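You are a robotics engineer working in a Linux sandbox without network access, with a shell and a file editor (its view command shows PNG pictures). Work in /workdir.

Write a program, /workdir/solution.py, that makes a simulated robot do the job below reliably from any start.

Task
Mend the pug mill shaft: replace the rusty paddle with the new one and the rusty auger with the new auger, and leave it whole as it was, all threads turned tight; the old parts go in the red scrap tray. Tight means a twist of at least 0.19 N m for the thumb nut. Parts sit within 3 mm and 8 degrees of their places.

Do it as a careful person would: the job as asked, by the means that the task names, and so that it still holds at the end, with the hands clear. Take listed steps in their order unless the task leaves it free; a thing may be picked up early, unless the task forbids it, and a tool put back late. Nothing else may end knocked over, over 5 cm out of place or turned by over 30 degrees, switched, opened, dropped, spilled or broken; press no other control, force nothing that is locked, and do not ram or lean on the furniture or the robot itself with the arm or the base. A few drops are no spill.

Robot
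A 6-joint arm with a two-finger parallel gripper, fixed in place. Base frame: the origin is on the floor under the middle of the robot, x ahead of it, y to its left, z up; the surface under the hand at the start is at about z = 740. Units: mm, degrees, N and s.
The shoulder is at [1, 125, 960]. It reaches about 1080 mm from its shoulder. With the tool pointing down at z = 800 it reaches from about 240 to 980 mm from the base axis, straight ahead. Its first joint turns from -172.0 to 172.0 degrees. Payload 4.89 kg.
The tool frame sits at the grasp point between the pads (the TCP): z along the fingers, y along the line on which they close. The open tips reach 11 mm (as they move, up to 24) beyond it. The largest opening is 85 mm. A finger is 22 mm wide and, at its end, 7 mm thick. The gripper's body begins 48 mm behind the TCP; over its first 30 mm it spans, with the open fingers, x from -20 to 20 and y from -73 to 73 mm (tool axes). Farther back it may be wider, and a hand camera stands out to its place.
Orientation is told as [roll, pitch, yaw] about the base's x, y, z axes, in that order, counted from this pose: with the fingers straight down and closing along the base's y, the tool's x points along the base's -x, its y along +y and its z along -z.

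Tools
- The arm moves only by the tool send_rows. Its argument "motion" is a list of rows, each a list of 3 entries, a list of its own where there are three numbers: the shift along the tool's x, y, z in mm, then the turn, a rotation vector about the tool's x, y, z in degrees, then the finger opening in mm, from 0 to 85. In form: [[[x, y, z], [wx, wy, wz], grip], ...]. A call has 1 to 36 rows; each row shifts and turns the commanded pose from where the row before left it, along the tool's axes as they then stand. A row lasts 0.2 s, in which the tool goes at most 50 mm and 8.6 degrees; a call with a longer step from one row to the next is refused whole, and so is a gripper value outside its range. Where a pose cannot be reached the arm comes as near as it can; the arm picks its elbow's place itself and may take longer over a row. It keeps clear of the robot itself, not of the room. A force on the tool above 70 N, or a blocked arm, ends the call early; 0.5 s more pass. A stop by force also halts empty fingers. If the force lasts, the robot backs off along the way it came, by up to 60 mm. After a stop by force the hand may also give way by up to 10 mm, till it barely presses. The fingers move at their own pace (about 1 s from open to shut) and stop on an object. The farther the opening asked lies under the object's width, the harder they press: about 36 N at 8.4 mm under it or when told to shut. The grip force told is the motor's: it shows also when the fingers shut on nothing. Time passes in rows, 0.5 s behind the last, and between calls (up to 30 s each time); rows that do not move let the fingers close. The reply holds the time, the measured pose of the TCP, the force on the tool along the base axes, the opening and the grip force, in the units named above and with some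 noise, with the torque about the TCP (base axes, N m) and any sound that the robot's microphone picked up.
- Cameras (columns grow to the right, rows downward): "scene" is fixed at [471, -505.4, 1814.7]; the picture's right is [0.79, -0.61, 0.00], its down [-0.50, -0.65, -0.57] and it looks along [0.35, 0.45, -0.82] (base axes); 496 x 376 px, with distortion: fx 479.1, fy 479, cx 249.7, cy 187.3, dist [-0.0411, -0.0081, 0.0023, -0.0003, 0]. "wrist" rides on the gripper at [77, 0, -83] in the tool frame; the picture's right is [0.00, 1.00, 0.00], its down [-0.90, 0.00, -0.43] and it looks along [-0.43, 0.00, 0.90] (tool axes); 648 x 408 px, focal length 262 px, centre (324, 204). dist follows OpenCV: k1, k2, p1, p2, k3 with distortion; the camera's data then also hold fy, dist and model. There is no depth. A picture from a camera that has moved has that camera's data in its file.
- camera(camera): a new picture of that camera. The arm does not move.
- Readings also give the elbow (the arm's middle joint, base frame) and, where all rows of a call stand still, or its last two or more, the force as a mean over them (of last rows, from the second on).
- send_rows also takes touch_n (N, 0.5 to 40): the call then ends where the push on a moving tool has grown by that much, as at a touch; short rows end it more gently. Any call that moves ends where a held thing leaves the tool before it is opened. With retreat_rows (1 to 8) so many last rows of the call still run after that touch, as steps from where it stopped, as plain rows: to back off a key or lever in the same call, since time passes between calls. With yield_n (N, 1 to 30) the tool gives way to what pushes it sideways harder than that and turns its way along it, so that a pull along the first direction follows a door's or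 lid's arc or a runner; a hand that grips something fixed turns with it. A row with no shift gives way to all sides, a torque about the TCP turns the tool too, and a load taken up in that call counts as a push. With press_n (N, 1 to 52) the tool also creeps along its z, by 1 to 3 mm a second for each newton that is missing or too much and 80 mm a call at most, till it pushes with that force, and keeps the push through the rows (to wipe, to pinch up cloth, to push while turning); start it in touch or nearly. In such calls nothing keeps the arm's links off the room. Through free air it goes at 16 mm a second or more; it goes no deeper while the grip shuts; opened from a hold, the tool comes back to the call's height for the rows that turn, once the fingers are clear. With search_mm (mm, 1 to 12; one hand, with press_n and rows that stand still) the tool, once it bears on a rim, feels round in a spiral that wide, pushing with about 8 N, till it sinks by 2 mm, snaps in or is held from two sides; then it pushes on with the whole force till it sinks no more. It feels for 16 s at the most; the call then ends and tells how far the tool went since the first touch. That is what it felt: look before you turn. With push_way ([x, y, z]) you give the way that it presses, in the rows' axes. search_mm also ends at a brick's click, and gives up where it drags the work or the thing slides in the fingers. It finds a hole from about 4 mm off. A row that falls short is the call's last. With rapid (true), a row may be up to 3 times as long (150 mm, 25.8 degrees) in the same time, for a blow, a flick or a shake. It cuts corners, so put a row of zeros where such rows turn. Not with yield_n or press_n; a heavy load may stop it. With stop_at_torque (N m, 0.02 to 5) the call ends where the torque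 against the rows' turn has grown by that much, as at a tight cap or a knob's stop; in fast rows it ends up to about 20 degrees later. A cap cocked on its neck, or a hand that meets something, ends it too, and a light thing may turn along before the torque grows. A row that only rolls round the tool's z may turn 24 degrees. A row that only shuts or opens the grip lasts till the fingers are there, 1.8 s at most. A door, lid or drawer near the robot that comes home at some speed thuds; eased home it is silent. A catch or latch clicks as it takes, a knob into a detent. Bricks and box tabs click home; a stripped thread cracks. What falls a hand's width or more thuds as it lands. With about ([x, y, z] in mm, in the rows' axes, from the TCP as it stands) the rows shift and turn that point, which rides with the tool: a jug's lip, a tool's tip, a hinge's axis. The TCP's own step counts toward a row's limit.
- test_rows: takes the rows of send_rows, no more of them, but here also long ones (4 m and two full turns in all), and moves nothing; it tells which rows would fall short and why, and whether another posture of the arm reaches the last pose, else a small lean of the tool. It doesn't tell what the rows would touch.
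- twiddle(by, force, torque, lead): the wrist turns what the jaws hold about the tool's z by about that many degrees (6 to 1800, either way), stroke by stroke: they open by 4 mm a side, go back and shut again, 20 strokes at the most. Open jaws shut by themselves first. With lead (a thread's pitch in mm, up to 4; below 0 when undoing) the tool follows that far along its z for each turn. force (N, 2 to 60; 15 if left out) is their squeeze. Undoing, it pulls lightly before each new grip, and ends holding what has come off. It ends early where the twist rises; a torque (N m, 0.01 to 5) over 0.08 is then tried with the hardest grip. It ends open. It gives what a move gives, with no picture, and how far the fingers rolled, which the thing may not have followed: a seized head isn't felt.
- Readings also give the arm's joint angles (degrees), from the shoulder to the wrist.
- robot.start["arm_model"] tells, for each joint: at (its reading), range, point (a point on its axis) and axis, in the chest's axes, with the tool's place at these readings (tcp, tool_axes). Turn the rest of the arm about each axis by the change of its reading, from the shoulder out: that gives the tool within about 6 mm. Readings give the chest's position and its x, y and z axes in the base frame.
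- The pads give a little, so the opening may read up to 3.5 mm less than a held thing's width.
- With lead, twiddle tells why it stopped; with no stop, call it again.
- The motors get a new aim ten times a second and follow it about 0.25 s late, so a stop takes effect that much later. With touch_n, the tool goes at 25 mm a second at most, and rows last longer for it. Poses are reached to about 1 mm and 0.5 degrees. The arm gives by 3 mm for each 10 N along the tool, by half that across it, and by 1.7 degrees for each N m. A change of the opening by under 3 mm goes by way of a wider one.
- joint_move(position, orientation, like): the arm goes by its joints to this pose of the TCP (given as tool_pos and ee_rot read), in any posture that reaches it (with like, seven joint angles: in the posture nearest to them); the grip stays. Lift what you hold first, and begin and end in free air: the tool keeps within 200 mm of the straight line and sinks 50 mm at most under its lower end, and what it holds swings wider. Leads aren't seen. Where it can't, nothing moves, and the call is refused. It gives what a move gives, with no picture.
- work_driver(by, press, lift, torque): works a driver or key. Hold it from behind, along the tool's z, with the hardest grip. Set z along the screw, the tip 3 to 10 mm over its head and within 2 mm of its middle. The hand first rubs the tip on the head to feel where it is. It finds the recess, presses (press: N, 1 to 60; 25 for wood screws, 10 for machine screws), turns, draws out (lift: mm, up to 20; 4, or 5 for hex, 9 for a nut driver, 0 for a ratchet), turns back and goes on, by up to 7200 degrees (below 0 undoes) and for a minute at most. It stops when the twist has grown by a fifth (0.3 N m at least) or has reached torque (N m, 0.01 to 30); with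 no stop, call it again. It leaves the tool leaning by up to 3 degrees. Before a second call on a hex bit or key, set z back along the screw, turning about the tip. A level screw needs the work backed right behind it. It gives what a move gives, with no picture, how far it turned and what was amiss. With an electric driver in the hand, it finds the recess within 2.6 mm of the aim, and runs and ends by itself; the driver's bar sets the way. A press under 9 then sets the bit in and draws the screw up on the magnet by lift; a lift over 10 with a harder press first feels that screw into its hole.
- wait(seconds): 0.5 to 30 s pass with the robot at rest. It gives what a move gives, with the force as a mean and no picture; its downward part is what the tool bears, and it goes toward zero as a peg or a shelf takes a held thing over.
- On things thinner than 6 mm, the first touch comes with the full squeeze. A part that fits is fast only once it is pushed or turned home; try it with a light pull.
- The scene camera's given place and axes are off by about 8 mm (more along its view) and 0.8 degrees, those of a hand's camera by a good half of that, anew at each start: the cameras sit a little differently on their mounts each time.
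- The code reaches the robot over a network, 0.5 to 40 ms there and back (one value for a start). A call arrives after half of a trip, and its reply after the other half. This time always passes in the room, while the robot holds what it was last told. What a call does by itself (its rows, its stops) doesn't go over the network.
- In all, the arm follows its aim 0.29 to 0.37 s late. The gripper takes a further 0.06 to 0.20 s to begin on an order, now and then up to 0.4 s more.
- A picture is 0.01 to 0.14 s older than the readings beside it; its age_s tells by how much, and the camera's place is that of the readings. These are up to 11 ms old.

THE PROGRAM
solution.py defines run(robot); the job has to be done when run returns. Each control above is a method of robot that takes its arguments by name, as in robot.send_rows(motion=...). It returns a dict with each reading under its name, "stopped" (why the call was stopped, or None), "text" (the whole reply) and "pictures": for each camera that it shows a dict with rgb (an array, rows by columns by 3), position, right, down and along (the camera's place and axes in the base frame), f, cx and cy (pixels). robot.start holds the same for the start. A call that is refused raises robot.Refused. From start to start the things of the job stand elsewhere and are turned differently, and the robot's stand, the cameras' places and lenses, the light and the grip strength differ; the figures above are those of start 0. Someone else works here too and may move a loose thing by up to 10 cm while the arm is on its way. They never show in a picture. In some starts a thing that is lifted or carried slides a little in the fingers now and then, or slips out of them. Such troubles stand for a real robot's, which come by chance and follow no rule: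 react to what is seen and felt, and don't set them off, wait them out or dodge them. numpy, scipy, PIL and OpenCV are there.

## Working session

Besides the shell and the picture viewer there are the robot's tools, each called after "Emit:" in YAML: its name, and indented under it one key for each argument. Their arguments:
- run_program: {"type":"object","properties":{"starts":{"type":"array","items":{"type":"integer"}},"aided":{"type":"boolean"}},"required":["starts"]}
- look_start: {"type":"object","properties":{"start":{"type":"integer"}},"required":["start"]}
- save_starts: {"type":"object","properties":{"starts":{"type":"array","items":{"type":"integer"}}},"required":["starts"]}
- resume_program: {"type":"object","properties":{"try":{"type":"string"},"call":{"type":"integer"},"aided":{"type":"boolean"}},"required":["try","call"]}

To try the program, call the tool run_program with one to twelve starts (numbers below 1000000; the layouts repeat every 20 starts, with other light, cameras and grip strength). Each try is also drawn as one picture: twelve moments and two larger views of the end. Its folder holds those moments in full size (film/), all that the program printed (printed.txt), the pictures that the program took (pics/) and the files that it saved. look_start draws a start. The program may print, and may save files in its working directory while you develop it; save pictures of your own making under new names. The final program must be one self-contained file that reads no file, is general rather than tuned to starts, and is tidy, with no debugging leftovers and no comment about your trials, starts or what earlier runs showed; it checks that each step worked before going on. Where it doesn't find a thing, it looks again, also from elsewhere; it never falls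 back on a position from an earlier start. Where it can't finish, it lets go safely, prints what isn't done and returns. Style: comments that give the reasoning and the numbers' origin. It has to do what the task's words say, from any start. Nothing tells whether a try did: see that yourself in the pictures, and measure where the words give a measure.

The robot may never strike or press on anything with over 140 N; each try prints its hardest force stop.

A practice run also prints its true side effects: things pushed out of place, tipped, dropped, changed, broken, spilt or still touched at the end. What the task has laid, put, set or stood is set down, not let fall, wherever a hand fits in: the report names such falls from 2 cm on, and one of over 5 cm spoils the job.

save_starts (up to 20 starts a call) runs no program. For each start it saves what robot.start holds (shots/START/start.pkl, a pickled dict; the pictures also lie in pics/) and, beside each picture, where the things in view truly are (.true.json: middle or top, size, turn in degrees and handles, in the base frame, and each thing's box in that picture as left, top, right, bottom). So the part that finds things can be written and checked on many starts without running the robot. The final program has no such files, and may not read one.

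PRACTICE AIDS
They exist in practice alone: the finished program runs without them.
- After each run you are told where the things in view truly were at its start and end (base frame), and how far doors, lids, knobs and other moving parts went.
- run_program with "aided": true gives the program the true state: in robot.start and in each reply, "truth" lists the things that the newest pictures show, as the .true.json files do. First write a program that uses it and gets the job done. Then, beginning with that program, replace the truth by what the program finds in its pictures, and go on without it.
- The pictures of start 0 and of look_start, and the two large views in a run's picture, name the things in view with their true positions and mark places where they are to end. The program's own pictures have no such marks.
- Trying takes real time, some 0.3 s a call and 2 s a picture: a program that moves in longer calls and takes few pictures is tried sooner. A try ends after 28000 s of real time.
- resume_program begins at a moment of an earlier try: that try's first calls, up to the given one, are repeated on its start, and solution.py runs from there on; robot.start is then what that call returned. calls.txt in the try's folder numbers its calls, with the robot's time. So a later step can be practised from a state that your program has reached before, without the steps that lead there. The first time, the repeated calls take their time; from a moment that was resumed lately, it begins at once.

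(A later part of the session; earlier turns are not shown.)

```bash
cd /workdir && sed -n 1,330p src/g_job.py
```

```text
# ---------------------------------------------------------------------------------------------
# Choosing grips and places
# ---------------------------------------------------------------------------------------------

TAKE_GAP, LEAVE_GAP = 16, 8  # how much wider than the part the fingers are on the way in, and out


def grip_width(kind, grip):
    return kind.high[2] if abs(grip[2, 1]) > 0.7 else 2 * HUB


def level_enough(axes):
    """Whether the hand can be low over the table with these axes; the camera needs the most room."""
    return axes[2, 2] < -np.cos(np.radians(72)) and axes[2, 0] > -np.sin(np.radians(49))


def fits_round(kind, grip):
    """Whether the hand, open or shut, stays clear of the part's own blades or flights."""
    itself = Room(None, None, [(kind.mesh, np.eye(4))], step=3)
    return all(itself.gap(grip, hand_boxes(grip_width(kind, grip) + more), 2) > 1.5 for more in (4, TAKE_GAP))


@functools.cache
def end_grips(kind):
    """Makeshift grips on either end of the hub, from any side, each as deep as it can be."""
    grips = []
    for end, yaw, lean in itertools.product((np.eye(4), flipped(kind, np.eye(4))),
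                                            range(0, 360, 15), range(-45, 46, 15)):
        ways = ((30 / depth, end @ hub_grip(yaw, lean, kind.high[2] - depth)) for depth in (13, 10, 8))
        grips += itertools.islice((way for way in ways if fits_round(kind, way[1])), 1)
    return grips


def side_grips(kind, frame):
    """Grips from the side of the hub, for a part that lies on its side or upside down."""
    if abs(frame[2, 2]) > 0.97:
        yaws = range(0, 360, 20)
    else:  # with the closing line level
        yaws = bearing(frame[2, :2]) + np.array([0, 180])
    heights = (44, 48) if kind is AUGER_KIND else [kind.middle[2]]  # the auger: above its flights
    ways = [(tool_axes(yaw, lean), h) for yaw in yaws for lean in range(-130, 131, 5) for h in heights]
    if kind is PADDLE_KIND:  # on its side it offers only the hub's two faces
        ways += [(rot([0, 0, a]) @ rot([b, 0, 0]), heights[0]) for a in range(0, 360, 15) for b in (90, -90)]
    grips = []
    for axes, height in ways:
        width = grip_width(kind, axes)
        # The tips reach 8 mm past the hub's middle; 3 mm on a face, since one of them will end underneath.
        depth = 8 if width == 2 * HUB else 3
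        grip = pose(height * UP - axes[:, 2] * (finger_tip(width) - depth), axes)
        if level_enough(frame[:3, :3] @ axes) and fits_round(kind, grip):
            grips.append((0.0, grip))
    return grips


def twist(tool):
    """A small cost for turning the hand away from its easiest posture, the camera towards the robot."""
    return abs(wrap(bearing(tool[:3, 1]) - 90 - bearing(tool[:3, 3]))) / 180


class Planner(Bench):
    """Each of the `..._places` gives, for a part, a function from a grip to (cost, the part's pose)."""

    def __init__(self, robot):
        super().__init__(robot)
        self.taken = []  # spots on the table that turned out not to be bare

    def over_shaft(self, frame):
        return self.off_shaft(frame[:3, 3]) < 12  # as far as a bore can be off the stud

    def rise(self, frame):
        """How far a part has to go straight up to be free: over the stud, or over the tray's rim."""
        return max(self.table + STUD_TOP + 14 - frame[2, 3], 0) if self.over_shaft(frame) else TRAY_RIM + 15

    def crowding(self, room, thing, frame, grip, gap):
        """A cost for how tight it is for the hand at a part's pose; infinite if it can't work there."""
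        tool, width = frame @ grip, grip_width(thing.kind, grip)
        rise = UP * self.rise(frame)
        stops = [(tool, gap), (room.kinematics.behind(tool), gap), (shifted(tool, rise), 0),
                 (tool @ pose(-20 * UP), gap), (shifted(tool, rise / 2), 0)]
        if any(room.kinematics.joints(stop) is None for stop, _ in stops):
            return np.inf
        least = 20.0
        for stop, more in stops:
            least = min(least, room.clearance(stop, width + more))
            if least < 1.5:
                return np.inf
        return 20 / least - 1

    def choose(self, thing, grips, goals):
        """The cheapest (grip, goal) for which the hand has room, or None."""
        room, lowest, choice = self.room(thing), np.inf, None
        pairs = [(a + b, grip, goal) for a, grip in grips for b, goal in goals(grip)]
        for cost, grip, goal in sorted(pairs, key=lambda pair: pair[0]):
            if cost > lowest - 0.2:
                break
            cost += self.crowding(room, thing, goal, grip, LEAVE_GAP)
            if cost < lowest:
                lowest, choice = cost, (grip, goal)
        return choice

    def usable(self, thing, grips):
        """Those of the grips for which there is room where the part is now, with that cost added."""
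        room, result = self.room(thing), []
        for cost, grip in grips:
            cost += self.crowding(room, thing, thing.pose, grip, TAKE_GAP)
            if cost < np.inf:
                way = np.abs(room.kinematics.joints(thing.pose @ grip) - self.arm.q).max()
                result.append((cost + way / 400, grip))
        return result

    def plan_grip(self, thing, places):
        """A grip, and the places that it is for: these or, as a step towards them, some on the table."""
        kind = thing.kind
        if not thing.fallen:
            grips = self.usable(thing, kind.grips)
            for where in (places, self.table_places):
                choice = self.choose(thing, grips, where(thing))
                if choice is not None:
                    return choice[0], where
        grips = self.usable(thing, kind.grips + end_grips(kind) + side_grips(kind, thing.pose))
        choice = self.choose(thing, grips, self.righting_places(thing))
        if choice is None:
            raise Setback(f"there is no way to grip the {thing.name}")
        return choice[0], self.righting_places

    def shaft_places(self, thing):
        """The next place on the shaft, in the turns that look alike."""
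        seat = self.seat(len(self.stack))
        places = [seat @ upright((0, 0, 0), yaw) for yaw in range(0, 360, thing.kind.period or 30)]
        return lambda grip: [(twist(frame @ grip), frame) for frame in places]

    def in_tray(self, thing):
        if thing is self.held or thing.lost or self.tray.pose is None:
            return False
        corners = apply(inv(self.tray.pose) @ thing.pose, thing.kind.mesh.corners)
        return (np.abs(corners[:, :2]) < TRAY_HALF).all() and corners[:, 2].min() < TRAY_FLOOR + 10

    def tray_poses(self, kind):
        """Upright poses all over the tray's floor."""
        for yaw in range(0, 360, 15 if kind is PADDLE_KIND else 30):
            # The wall's foot is 5 mm inside the rim; 5 mm more are left for error. The tray's sides
            # differ by so little that a picture may mix them up, so the shorter one counts for both.
            play = TRAY_HALF.min() - 10 - np.abs(kind.mesh.corners @ rot([0, 0, yaw]).T)[:, :2].max(0).round()
            for share in itertools.product((-1, 0, 1) if kind is AUGER_KIND else (-1, -0.6, 0, 0.6, 1), repeat=2):
                yield self.tray.pose @ upright([*(play * share), TRAY_FLOOR], yaw)

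    def room_left(self, *poses):
        """How far the paddle and the hand could stay from the auger, were it at these poses in the tray."""
        room, hand = self.room(self.old_auger, self.old_paddle), hand_boxes(2 * HUB + LEAVE_GAP)
        auger = Room(None, None, [(AUGER, frame) for frame in poses])
        ways = [(min(auger.part_gap(PADDLE_KIND, frame), auger.gap(frame @ LEANING_GRIP, hand, 30)), frame)
                for frame in self.tray_poses(PADDLE_KIND) if room.kinematics.joints(frame @ LEANING_GRIP) is not None]
        return next((gap for gap, frame in sorted(ways, key=lambda way: -way[0])
                     if self.crowding(room, self.old_paddle, frame, LEANING_GRIP, LEAVE_GAP) < 6), 0.0)

    def tray_places(self, thing):
        """Poses in the tray, as far as can be from the other old part or from where that is to go."""
        @functools.cache
        def room_beside(x, y):
            return self.room_left(*(upright([x, y, self.table + TRAY_FLOOR], yaw) for yaw in (0, 90)))

        room, places = self.room(thing, self.tray), []
        first = thing is self.old_auger and not self.in_tray(self.old_paddle)
        for frame in self.tray_poses(thing.kind):
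            gap = room.part_gap(thing.kind, frame, 30)
            if gap > 4:
                places.append((-room_beside(*frame[:2, 3].round()) / 4 if first else -gap / 20, frame))
        return lambda grip: [(cost + twist(frame @ grip), frame) for cost, frame in places]

    def free_spots(self, thing):
        """Bare places on the table near the shaft as (cost, spot): roomy ones at an easy reach first."""
        points, spots = np.vstack([self.room(thing).points, *self.taken])[:, :2], []
        for radius, angle in itertools.product(range(150, 351, 40), range(0, 360, 10)):
            spot = self.on_shaft(0) + radius * heading(angle)
            space = np.hypot(*(points - spot[:2]).T).min() - thing.kind.radius
            if space < 30:
                continue
            # An edge within 90 mm may be the table's.
            shares = [share for share in (view.clutter(spot, 90) for view in self.plans) if share is not None]
            if min(shares, default=1) < 0.02:
                awkward = abs(np.hypot(*spot[:2]) - 620) / 150 + max(0, abs(bearing(spot)) - 70) / 10
                spots.append((max(0, 100 - space) / 25 + awkward + radius / 200, spot))
        return sorted(spots, key=lambda pair: pair[0])

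    def table_places(self, thing):
        """Upright poses on the table. A paddle has to lie so that the leaning hand can take it again."""
        room, places = self.room(thing), []
        for (cost, spot), turn in itertools.product(self.free_spots(thing)[:30], range(-60, 91, 30)):
            frame = upright(spot, bearing(spot) + turn)
            if thing.kind is PADDLE_KIND:
                cost += abs(turn) / 30 + self.crowding(room, thing, frame, LEANING_GRIP, TAKE_GAP)
            if cost < np.inf:
                places += [(cost, frame), (cost, frame @ upright((0, 0, 0), 180))]
        return lambda grip: [(cost + twist(frame @ grip), frame) for cost, frame in places]

    def righting_places(self, thing):
        """Poses on the table, as nearly upright as the grip allows. From a small tilt the part settles
        on its foot; from a large one it may stay on its side, best with its top towards the robot."""
        room, spots = self.room(thing), self.free_spots(thing)[:16:4]

        def goals(grip):
            hinge = grip[:3, 1] * [1, 1, 0] if abs(grip[2, 1]) < 0.7 else np.array([1.0, 0, 0])
            hinge /= np.linalg.norm(hinge)
            hand = hand_boxes(grip_width(thing.kind, grip) + LEAVE_GAP)
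            lies = (resting(thing.kind, rot(tilt * hinge), np.zeros(3), self.table)
                    for tilt in sorted(range(-125, 126, 5), key=abs))
            possible = (lie for lie in lies if level_enough(lie @ grip) and room.table_gap(lie @ grip, hand) > 4)
            for lie in itertools.islice(possible, 0, 7, 3):
                tilt = tilt_of(lie)
                for yaw, (cost, spot) in itertools.product(range(0, 360, 30), spots):
                    frame = upright([*spot[:2], 0], yaw) @ lie
                    away = frame[:3, 2] @ heading(bearing(spot))
                    yield cost + tilt / 4 + (2 + 2 * away if tilt > 45 else twist(frame @ grip)), frame

        return goals


# ---------------------------------------------------------------------------------------------
# Handling
# ---------------------------------------------------------------------------------------------

TIGHT = 0.31  # N m: the task asks for 0.19, and a reading has about 0.03 of noise
STROKE = 328  # degrees: nearly all that the last joint can roll


class Fitter(Planner):
    def __init__(self, robot):
        super().__init__(robot)
        self.engaged = False  # the fingers are round a part, so the hand can only leave along its z
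        self.amiss = None     # a part on the shaft that has to come off and go on again
        self.tight = False
        self.lifts = collections.Counter()

    @property
    def held_pose(self):
        return self.arm.at @ self.in_hand

    def last_look(self, thing):
        """From just behind the grip, see that a loose part is still there, and measure it once more."""
        view, others = self.picture(), self.bodies(thing)
        spread = ANYHOW if thing.fallen else SETTLED
        frame, _ = refine([thing.seen, view], thing, thing.pose, spread, FINE, others)
        alone, score = refine([view], thing, frame, np.ones(6), FINE[1:], others)
        if score < POSSIBLE + 0.05 or apart(alone, thing.pose)[0] > 6:
            raise Setback(f"the {thing.name} has moved")
        if thing.kind is NUT_KIND or thing.fallen:  # keep the axes that the grip was chosen for
            frame = shifted(thing.pose, apply(frame, thing.kind.middle) - thing.middle)
        thing.pose = frame

    def reach(self, thing, grip):
        """Put the open fingers round a part."""
        arm = self.arm
        self.travel(arm.kinematics.behind(thing.pose @ grip))
        if thing not in self.stack:
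            self.last_look(thing)
        arm.open(grip_width(thing.kind, grip) + TAKE_GAP)
        self.engaged = True
        if not arm.line(thing.pose @ grip, step=5, touch_n=8):
            raise Setback(f"the fingers touched something on the way to the {thing.name}")
        arm.settle(thing.pose @ grip)

    def grasp(self, thing, width=2 * HUB):
        if not self.arm.shut(width):
            raise Setback(f"the fingers didn't get the {thing.name}")

    def let_go(self):
        """Open a little, and draw the hand back along its z."""
        arm = self.arm
        if self.held is not None:
            self.held.pose, self.held = self.held_pose, None
        arm.open(max(arm.asked, (arm.held_width or 2 * HUB) + LEAVE_GAP))
        self.engaged = False
        clear = arm.kinematics.behind(arm.aim)
        arm.line(arm.aim @ pose(-20 * UP), step=7)
        arm.line(clear, step=17)

    def lay_down(self):
        """Lower the held part onto whatever is right below it, and let go."""
        self.arm.line(shifted(self.arm.aim, UP * (self.table - self.held_pose[2, 3] - 10)), step=5, touch_n=5)
        self.held.lost = self.held.fallen = True
        self.let_go()

    def note_slip(self):
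        """The held part has fallen: onto the shaft if it was over it, else onto the table."""
        thing, frame = self.held, self.held_pose
        foot = self.table + (SQUARE_TOP if self.off_shaft(frame[:3, 3]) < 30 else 0)
        thing.pose = shifted(frame, UP * min(foot - frame[2, 3], 0))
        thing.lost, thing.fallen, self.held = True, True, None

    def give_way(self):
        """Move with what pushes the held part sideways."""
        arm = self.arm
        push = arm.feel() * [1, 1, 0]
        if np.linalg.norm(push) > 2.5:  # well above the noise of a mean
            arm.line(shifted(arm.aim, push * min(1.5 * arm.SIDEWAYS_GIVE, 2.5 / np.linalg.norm(push))))

    def lift(self):
        """Draw the held part straight up till it is free."""
        arm = self.arm
        top = arm.at[2, 3] + self.rise(self.held_pose)
        for _ in range(8):
            if arm.line(shifted(arm.aim, UP * (top - arm.aim[2, 3])), step=5, touch_n=20):
                self.engaged = False
                return
            self.give_way()
        raise Setback(f"the {self.held.name} doesn't come free")

    def take(self, thing):
        """The gripped part is the hand's from now on; lift it."""
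        self.held = thing
        self.lifts[thing] += 1
        self.in_hand = self.as_gripped = inv(self.arm.at) @ thing.pose
        if thing in self.stack:
            self.stack.remove(thing)
        if thing is self.amiss:
            self.amiss = None
        self.lift()
        if self.over_shaft(thing.pose):  # had it slid down in the fingers, it would still be on the stud
            self.picture()
            if self.rise(self.held_pose) > 4:
                self.lift()

    def pick_up(self, thing, places):
        """Pick a part up for these places or, failing that, for the table. Gives the ones chosen."""
        if self.lifts[thing] > 12:  # turning a fallen part over takes up to three
            raise GiveUp(f"the {thing.name} can't be got to its place")
        grip, places = self.plan_grip(thing, places)
        self.reach(thing, grip)
```

```bash
cd /workdir && sed -n 330,640p src/g_job.py
```

```text
        self.reach(thing, grip)
        self.grasp(thing, grip_width(thing.kind, grip))
        self.take(thing)
        return places

    def bring(self, places):
        """Carry the held part over one of these places, and see that the place is still as it was."""
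        thing = self.held
        for _ in range(5):
            choice = self.choose(thing, [(0, inv(self.in_hand))], places(thing))
            if choice is None:
                break
            grip, goal = choice
            hover = shifted(goal @ grip, UP * self.rise(goal))
            self.travel(hover if self.over_shaft(goal) else self.vantage(hover))
            before = {other: other.pose for other in self.loose() if not other.lost}
            view = self.picture()
            self.refresh(view)
            if self.tray.lost and places == self.tray_places:
                self.locate(self.tray)
            elif any(apart(other.pose, frame)[0] > 6 for other, frame in before.items()):
                continue
            elif places not in (self.tray_places, self.shaft_places) and self.occupied(view, thing, goal):
                self.taken.append(goal[:3, 3])
            elif self.crowding(self.room(), thing, goal, inv(self.in_hand), LEAVE_GAP) < np.inf:
                return goal
        raise Setback(f"there is no room to put the {thing.name} down")

    def vantage(self, hover):
        """A pose a little farther back, from which the camera sees past the held part, if there is one."""
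        farther = self.arm.kinematics.behind(hover)
        return hover if self.room().clearance(farther, self.arm.opening) < 15 else farther

    def occupied(self, view, thing, goal):
        share = view.clutter(np.append(goal[:2, 3], self.table), thing.kind.radius + 10, self.bodies())
        return share is not None and share > 0.08

    def touch_down(self, goal):
        """Lower the held part till the table or the tray bears it."""
        for above, step, touch in ((self.rise(goal), 10, 8), (5, 5, 5), (-8, 1.5, 4)):
            if not self.arm.line(shifted(goal @ inv(self.in_hand), UP * above), step=step, touch_n=touch):
                break
        return abs(self.held_pose[2, 3] - goal[2, 3]) < 6.5

    def line_up(self, seat, height):
        """Hold the part exactly in line with its seat, with its foot at that height on the shaft."""
        tool = shifted(seat @ inv(self.in_hand), UP * (self.table + height - seat[2, 3]))
        arrived = self.arm.line(tool, step=5, touch_n=6)
        if arrived:
            self.arm.settle(tool)
        return arrived

    def slide_home(self, seat):
        """Slide a paddle or the auger down the square shaft, giving way where it binds."""
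        arm = self.arm
        if not (self.line_up(seat, STUD_TOP + 4) and self.line_up(seat, SQUARE_TOP + 9)):
            return False
        for _ in range(8):
            left = self.held_pose[2, 3] - seat[2, 3]
            arm.line(shifted(arm.aim, -UP * min(left + 3, 30)), step=4 if left > 27 else 2, touch_n=8)
            if self.held_pose[2, 3] - seat[2, 3] < 1.5:
                return True
            self.give_way()
        self.picture()  # it may be home all the same, having slid down in the fingers
        return self.held.kind.sits_at(self.held_pose, seat)

    def slip_nut_on(self, seat):
        """Lower the nut over the stud's plain end, down to where the thread begins."""
        arm, thread = self.arm, seat[2, 3] + THREAD_RUN
        self.line_up(seat, STUD_TOP + 3)
        arm.line(shifted(arm.aim, UP * (thread - 2 - self.held_pose[2, 3])), step=1.5, touch_n=4)
        if self.held_pose[2, 3] > thread + 3:
            arm.follow([arm.aim] * 5, press_n=8, search_mm=4, push_way=(-arm.aim[2, :3]).tolist())
            arm.aim = arm.at
        return self.held_pose[2, 3] < thread + 3

    def put(self, places):
        """Put the held part at one of these places, and let go."""
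        thing = self.held
        if places != self.shaft_places:
            lower = self.touch_down
        else:
            lower = self.slip_nut_on if thing is self.nut else self.slide_home
        for _ in range(3):
            goal = self.bring(places)
            self.engaged = True
            if lower(goal):
                break
            self.lift()
        else:
            raise Setback(f"the {thing.name} doesn't go down to its place")
        self.let_go()
        if places == self.shaft_places:
            thing.stands_at(shifted(goal, UP * THREAD_RUN * (thing is self.nut)))
            thing.lost = not self.sits_right([self.picture()], thing)
            if not thing.lost:
                self.stack.append(thing)
        else:
            thing.stands_at(pose([*thing.pose[:2, 3], goal[2, 3]], goal[:3, :3]))

    def move(self, thing, places):
        """Take a part to one of these places, or a step towards that: a look at it, or a better lie."""
        if thing not in self.stack and (thing.seen is None or thing.seen.tool is not self.arm.at):
            self.locate(thing)
        elif thing is self.nut and thing in self.stack:
            self.unscrew()
            self.put(places)
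        else:
            self.put(self.pick_up(thing, places))

    def reach_nut(self, way):
        """Come down on the nut with the wrist wound up for a stroke: `way` is 1 to tighten, -1 to undo."""
        place, grip = self.nut.pose[:3, 3], hub_grip(0, 0, 5)
        q = self.arm.kinematics.joints(upright(place, bearing(place)) @ grip)
        if q is None:
            raise GiveUp("the thumb nut is out of reach")
        self.nut.pose = upright(place, q[0] + way * STROKE / 2)
        self.reach(self.nut, grip)

    def wind_back(self, angle):
        self.arm.open(2 * HUB + 10)
        self.arm.roll(angle)

    def nut_holds(self):
        """Pull lightly at the gripped nut: a free one comes along, one on its thread stays."""
        arm = self.arm
        start = arm.at[2, 3]
        arm.line(shifted(arm.aim, UP * 7), step=1.5, touch_n=6)
        holds = arm.at[2, 3] - start < 3
        arm.line(shifted(arm.aim, UP * (start - arm.aim[2, 3])), step=3)
        return holds

    def thread_left(self):
        return self.nut.pose[2, 3] - self.table - NUT_FOOT

    def unscrew(self):
        self.tight = False
        self.reach_nut(-1)
        for _ in range(12):
            self.grasp(self.nut)
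            self.arm.roll(-STROKE, THREAD_PITCH)
            self.nut.pose = shifted(self.nut.pose, UP * THREAD_PITCH * STROKE / 360)
            if self.thread_left() > THREAD_RUN - 1 and not self.nut_holds():
                self.take(self.nut)
                return
            self.wind_back(STROKE)
        raise GiveUp("the thumb nut doesn't come off")

    def tighten(self):
        arm, nut, caught = self.arm, self.nut, False
        self.reach_nut(1)
        for stroke in range(14):
            self.grasp(nut)
            start = arm.q[5]
            # Slowly near the end: fast rows would run 20 degrees past the stop.
            turn = 23.5 if self.thread_left() > THREAD_PITCH else 8.0
            free = arm.roll(STROKE / 2 - start, THREAD_PITCH, turn, stop_at_torque=0.14)
            sunk = THREAD_PITCH * (arm.q[5] - start) / 360
            caught = caught or self.nut_holds()
            if caught:
                nut.pose = shifted(nut.pose, -UP * min(sunk, self.thread_left()))
                self.tight = not free and self.nip_up()
            if self.tight or (stroke > 1 and not caught):
                break
            self.wind_back(-STROKE / 2 - arm.q[5])
        self.let_go()
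        if not self.tight:
            self.amiss = nut
            raise Setback("the thumb nut doesn't get tight")

    def nip_up(self):
        """Turn on in small steps; true when the mean of two readings in a row shows the nut tight."""
        arm, last = self.arm, 0.0
        for _ in range(25):
            if arm.q[5] > STROKE / 2:
                break
            arm.roll(3.0)
            torque = -arm.moment @ arm.at[:3, 2]
            if (torque + last) / 2 > TIGHT:
                return True
            last = torque
        return False


# ---------------------------------------------------------------------------------------------
# The job
# ---------------------------------------------------------------------------------------------

class Job(Fitter):
    MOST_STEPS = 120  # the job takes about 15 when nothing goes wrong
    MOST_REPEATS = 5  # of one and the same setback

    def __init__(self, robot):
        super().__init__(robot)
        self.wanted = []   # the stack as it is to be
        self.redone = []   # parts that the last check has had put on anew
        self.doubted = []  # things to be measured anew, since a step keeps failing
        self.checked = False

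    def check_work(self):
        """Look the finished shaft and the tray over, and go clear."""
        views = self.side_views()
        for level, thing in enumerate(self.stack):
            thing.pose = self.seat(level)
        handled = self.stack[self.stack.index(self.new_paddle):]
        self.amiss = next((thing for thing in handled if not self.sits_right(views, thing)), None)
        if self.amiss is not None:
            trouble = GiveUp if self.amiss in self.redone else Setback
            self.redone.append(self.amiss)
            raise trouble(f"the {self.amiss.name} doesn't sit at its place")
        for thing in (self.tray, self.old_auger, self.old_paddle):
            self.locate(thing)
        self.overview(self.on_shaft(0))
        self.checked = True

    def undone(self):
        tasks = [(self.in_tray(thing), f"the {thing.name} isn't in the scrap tray")
                 for thing in (self.old_paddle, self.old_auger)]
        tasks += [(thing in self.stack and thing is not self.amiss, f"the {thing.name} isn't at its place on the shaft")
                  for thing in self.wanted or (self.new_paddle, self.new_auger)]
        tasks += [(self.tight, "the thumb nut hasn't been tightened"), (self.checked, "the last check isn't passed")]
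        return [text for done, text in tasks if not done]

    def free_hand(self):
        """After a setback: put down what is held, wherever there is room, and get the fingers clear."""
        if self.held is not None and not self.engaged:
            self.put(self.righting_places)
        elif self.held is not None:
            self.lay_down()
        elif self.engaged:
            self.let_go()

    def scrap(self, thing):
        """Take an old part to the tray. An auger that has fallen into its middle has to make room first."""
        if thing is self.old_paddle and self.room_left(self.old_auger.pose) < 2:
            thing = self.old_auger
        self.move(thing, self.tray_places)

    def next_step(self):
        """Do the first thing that is still to be done, going by what is known now."""
        self.checked = False
        self.free_hand()
        lost = [thing for thing in self.movable if thing.lost]
        astray = [thing for thing in (self.old_auger, self.old_paddle)
                  if thing not in self.stack and not self.in_tray(thing)]
        if not self.wanted:
            self.survey()
            swap = {self.old_paddle: self.new_paddle, self.old_auger: self.new_auger}
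            self.wanted = [swap.get(thing, thing) for thing in self.stack]
        elif lost:
            self.locate(lost[0])
        elif self.doubted:
            thing = self.doubted.pop()
            thing.fallen = thing is not self.tray
            self.locate(thing)
        elif astray:
            self.scrap(astray[0])
        elif self.stack != self.wanted[:len(self.stack)] or self.amiss is not None:
            if self.stack[-1] in self.wanted:
                self.move(self.stack[-1], self.table_places)
            else:
                self.scrap(self.stack[-1])
        elif self.stack != self.wanted:
            self.move(self.wanted[len(self.stack)], self.shaft_places)
        elif not self.tight:
            self.tighten()
        else:
            self.check_work()

    def work(self):
        setbacks = collections.Counter()
        for _ in range(self.MOST_STEPS):
            if not self.undone():
                return
            try:
                self.next_step()
            except Slipped:
                if self.held is not None:
                    print(f"Setback: the {self.held.name} slipped out of the fingers.")
                    self.note_slip()
            except Setback as trouble:
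                print(f"Setback: {trouble}.")
                setbacks[str(trouble)] += 1
                if setbacks[str(trouble)] == 3:
                    self.doubted = [thing for thing in self.loose() if not thing.lost]
                if setbacks[str(trouble)] == self.MOST_REPEATS:
                    raise GiveUp(trouble) from trouble
        raise GiveUp("the work doesn't get on")

    def withdraw(self):
        """End safely: set down what is held, at worst right below, and take the hand away."""
        with contextlib.suppress(Setback):
            self.free_hand()
        with contextlib.suppress(Setback):
            if self.held is not None:
                self.lay_down()
        with contextlib.suppress(Setback):
            self.overview(self.arm.at[:3, 3])


def run(robot):
    job = Job(robot)
    try:
        job.work()
        print("The shaft is mended, and the old parts are in the scrap tray.")
    except GiveUp as reason:
        print(f"Giving up: {reason}.")
        job.withdraw()
        print(f"Not done: {'; '.join(job.undone())}.")
```

```bash
cd /workdir && cat dev/wrap.py dev/drops.py dev/flips.py dev/t15.py dev/all7.sh
```

```text
# ======================= development wrapper (not part of the final program) =======================
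import pickle as _pk, time as _time, traceback as _tb
np.set_printoptions(precision=1, suppress=True, linewidth=220)
_LOG=open('log.txt','w')
def _log(*a):
    print(*a,file=_LOG); _LOG.flush()
_print=print
def _say(*a):
    _print(*a); _log(*a)
_STD=('t','tool_pos','ee_rot','contact_force','moment','width','grasp_force','joint angles','elbow','chest position','chest axes',"joints allow a turn about the tool's z of",'mean force','stopped')
class _Proxy:
    def __init__(s,r):
        s.r=r; s.start=r.start; s.Refused=r.Refused; s.n=0; s.truth=r.start.get('truth'); s.t=0; s.pics=0
    def send_rows(s,motion,**k):
        o=s.r.send_rows(motion=motion,**k); s.n+=1; s.t=o['t']
        extra=[l[:160] for l in o['text'].split('\n') if l.split(':')[0] not in _STD]
        _log(f"    #{s.n} t{o['t']} rows{len(motion)}",k or '',o['tool_pos'],o['ee_rot'],'F',o.get('mean force',o['contact_force']),'M',o['moment'],'w',o['width'],o['grasp_force'],'q6',o['joint angles'][6],(o['stopped'] or '')[:100],extra or '')
        return o
    def camera(s,camera):
        o=s.r.camera(camera=camera); s.n+=1; s.pics+=1; s.truth=o.get('truth'); j=s.job
        d=dict(o['pictures'][camera]); d.update(tool=j.arm.at if camera=='wrist' else None,width=j.arm.opening,mount=j.mount,grey=j.grey,truth=s.truth,table=j.table,
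            things=[(t.name,t.pose,t.lost,t.fallen) for t in [j.stand,j.leaflet,*j.movable]],held=j.held and j.movable.index(j.held),in_hand=j.in_hand,stack=[j.movable.index(t) for t in j.stack])
        _pk.dump(d,open(f'v{s.n:03d}.pkl','wb')); _log(f'    #{s.n} picture {camera}')
        return o
    def __getattr__(s,n): return getattr(s.r,n)
_NAMES={'new paddle':'paddle','good paddle':'paddle','new auger':'auger','scrap tray':'red scrap tray'}
def _err(j,thing,frame=None):
    frame=thing.pose if frame is None else frame
    if frame is None: return f'{thing.name}: unknown'
    m=apply(frame,thing.kind.middle*[0,0,1]) if thing is not j.tray else frame[:3,3]+[0,0,4]
    txt=f'{thing.name}: {m} yaw {yaw_of(frame):.1f} tilt {tilt_of(frame):.1f}'
    c=[t for t in j.robot.truth or [] if t['name']==_NAMES.get(thing.name,thing.name)]
    if c:
        t=min(c,key=lambda t:np.linalg.norm(m-t.get('centre',t.get('top'))))
        txt+=f"  ERR {m-t.get('centre',t.get('top'))} yaw {wrap(yaw_of(frame)-t['yaw'],thing.kind.period or 1e-3):.1f} truetilt {t.get('tilt')}"
    return txt
def _trace(cls,name,after=None,loud=False):
    f=getattr(cls,name)
    def g(self,*a,**k):
        (_say if loud else _log)(f"[{self.robot.t:.0f}s #{self.robot.n}] {name}",*[getattr(x,'name',getattr(x,'__name__','')) for x in a])
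        c=_time.process_time(); r=f(self,*a,**k); c=_time.process_time()-c
        if after: _log(f'  -> {name} cpu {c:.1f}',after(self,r,*a))
        return r
    setattr(cls,name,g)
_trace(Job,'survey',lambda j,r:f'stand {j.stand.pose[:3,3]} yaw {yaw_of(j.stand.pose):.2f} mount {j.mount[:3,3]} {rotvec(j.mount)} leaflet {j.leaflet.lost or j.leaflet.middle}\n     '+'\n     '.join(_err(j,t) for t in (j.old_paddle,j.tray,j.new_auger,j.new_paddle)))
_trace(Job,'locate',lambda j,r,t:_err(j,t))
_trace(Job,'reach',lambda j,r,t,g,*a:_err(j,t)+f' lean {180-tilt_of(j.arm.at):.0f}')
_trace(Job,'choose',lambda j,r,*a:None if r is None else f'grip lean {180-tilt_of(r[0]):.0f} goal {r[1][:3,3]} yaw {yaw_of(r[1]):.0f} tilt {tilt_of(r[1]):.0f}')
for _n in ('move','tighten','lift','put','let_go','inspect','overview','unscrew','check_work','lay_down','withdraw'): _trace(Job,_n)
for _n in ('slide_home','slip_nut_on','touch_down'): _trace(Job,_n,lambda j,r,s:f'{r} off {j.held_pose[:3,3]-s[:3,3]}')
for _n in ('nut_holds','nip_up','seek_on_shaft'): _trace(Job,_n,lambda j,r,*a:r)
_trace(Job,'occupied',lambda j,r,v,t,g:f'{r} {v.clutter(np.append(g[:2,3],j.table),t.kind.radius+10,j.bodies())}')
def _sr(j,r,views,t):
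    f,s=refine(views,t,t.pose,THREADED,FINE,j.bodies(t)); d=inv(t.pose)@f
    return f'{r} {t.name} score {s:.2f} off {d[:3,3]} {rotvec(d)}'
_trace(Job,'sits_right',_sr)
_cg=Job.picture
def _check(j):
    b=j.in_hand; v=_cg(j)
    if j.held is not None:
        d=j.in_hand@inv(b); _log('  -> in hand slid',apply(d,[0,0,15])-[0,0,15],rotvec(d),_err(j,j.held,j.held_pose))
    return v
Job.picture=_check
_rf=Job.refresh
def _refresh(j,v):
    b={t:(t.pose,t.lost) for t in j.loose()}; _rf(j,v)
    for t,(P,l) in b.items():
        if t.lost and not l: _log('  -> refresh LOST',t.name)
        elif P is not None and apart(P,t.pose)[0]>4: _log('  -> refresh MOVED',round(apart(P,t.pose)[0]),_err(j,t))
Job.refresh=_refresh
_ns=Job.next_step
def _next(j):
    try: return _ns(j)
    except Setback as e:
        _log(f'!!! [{j.robot.t:.0f}s #{j.robot.n}] SETBACK',e); raise
Job.next_step=_next
_init=Job.__init__
def _i(j,r): _init(j,r); r.job=j
Job.__init__=_i
_run=run
def run(robot):
    p=_Proxy(robot)
    try: _run(p)
    except Exception: _say(_tb.format_exc())
    _say('end t',p.t,'calls',p.n,'pics',p.pics,'cpu',round(_time.process_time()))

# ======================= development only: open the fingers at random to exercise the recovery =======================
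import os as _os
_rng=np.random.default_rng(int.from_bytes(_os.urandom(4),'little')); _F=dict(left=None,count=0)
_take=Job.take
def _tk(j,t):
    _F['left']=int(_rng.integers(5,48)) if _rng.random()<0.45 and _F['count']<5 and not t.fallen else None
    return _take(j,t)
Job.take=_tk
_sr0=_Proxy.send_rows
def _send(s,motion,**k):
    j=getattr(s,'job',None)
    if j is None or j.held is None or j.arm.held_width is None or _F['left'] is None: return _sr0(s,motion,**k)
    if _F['left']>=len(motion) or len(motion)<3:
        _F['left']=max(0,_F['left']-len(motion)); return _sr0(s,motion,**k)
    n=_F['left']; _F['left']=None; _F['count']+=1
    o=_sr0(s,motion[:n]+[[a,b,48.0] for a,b,c in motion[n:n+3]],**k)
    _sr0(s,[[[0,0,0],[0,0,0],48.0]]*3)
    _say(f'### DEV DROP {j.held.name} at',o['tool_pos'],'call',s.n)
    o=dict(_sr0(s,[[[0,0,0],[0,0,0],motion[0][2]]])); o['stopped']='dev drop'
    return o
_Proxy.send_rows=_send

# ======================= development only: make the program turn parts over by lying to it =======================
_LIE={'thumb nut':True,'new auger':True}
_loc=Job.locate
def _lc(j,t):
    _loc(j,t)
    if _LIE.get(t.name) and t not in j.stack:
        if tilt_of(t.pose)>160:
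            _LIE[t.name]=False; _say('### DEV: now truly upside down',t.name,'call',j.robot.n)
            t.stands_at(flipped(t.kind,t.pose)); t.lost=t.fallen=True
        else: t.stands_at(flipped(t.kind,t.pose))
Job.locate=_lc
_ll=Job.last_look
def _l2(j,t):
    if _LIE.get(t.name): return
    _ll(j,t)
Job.last_look=_l2
# random fallen poses: is there a plan?
exec(open('/workdir/dev/t7.py').read().split("\nif __name")[0])
rng=np.random.default_rng(int(sys.argv[1])); stat=collections.defaultdict(list)
LIES={'augerL':('new_auger',rot([0,-124.5,0])@rot([0,0,-48])),'augerD':('new_auger',rot([180,0,0])),'augerU':('new_auger',np.eye(3)),'padS':('new_paddle',rot([90,0,0])),'padU':('new_paddle',np.eye(3)),'nutD':('nut',rot([180,0,0])),'nutR':('nut',rot([90,0,0])),'nutU':('nut',np.eye(3))}
for it in range(int(sys.argv[2])):
  for nm in sys.argv[3:] or LIES:
    s=int(rng.integers(20)); j=setup(s); th=getattr(j,LIES[nm][0])
    n={'nut':5,'new_auger':4,'new_paddle':2}[LIES[nm][0]]
    for t in j.stack[n:]: t.pose=None; t.lost=True
    j.stack=j.stack[:n]
    while True:
        r=rng.uniform(60,300); a=rng.uniform(-180,180); P=resting(th.kind,rot([0,0,rng.uniform(0,360)])@LIES[nm][1],j.on_shaft(0)+r*heading(a+bearing(j.on_shaft(0))),740)
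        if cdist(apply(P,th.kind.mesh.cloud(6)),j.room(th).points).min()>5 and np.hypot(*(P[:2,3]-[0,125]))<1000: break
    th.stands_at(P); j.overview(j.on_shaft(0))
    try:
        v=j.look_at(th.middle,190+th.kind.radius,but=j.loose()); o=sim(j,th,j.shaft_places)
    except Setback as e: o='NO LOOK'
    stat[nm].append('NO' not in o)
    print(nm,s,f'off {r:.0f} dir {a:.0f} R {np.hypot(*(P[:2,3]-[0,125])):.0f} top {wrap(bearing(P[:3,2])-bearing(P[:3,3])):.0f} yaw {wrap(yaw_of(P)-bearing(P[:3,3]),180):.0f}:',o,flush=True)
print({k:f'{sum(v)}/{len(v)}' for k,v in stat.items()})
cd /workdir; export OMP_NUM_THREADS=1 OPENBLAS_NUM_THREADS=1
timeout 500 python dev/t7.py 0 1 2 3 4 5 6 7 8 9 > /tmp/a.txt & timeout 500 python dev/t7.py 10 11 12 13 14 15 16 17 18 19 > /tmp/b.txt; wait; cat /tmp/a.txt /tmp/b.txt | sed 's/thumb nut/nut/g; s/rusty /r/g; s/good padd/gp/g; s/new paddl/np/g; s/new auger/na/g' > /tmp/all7.txt
```

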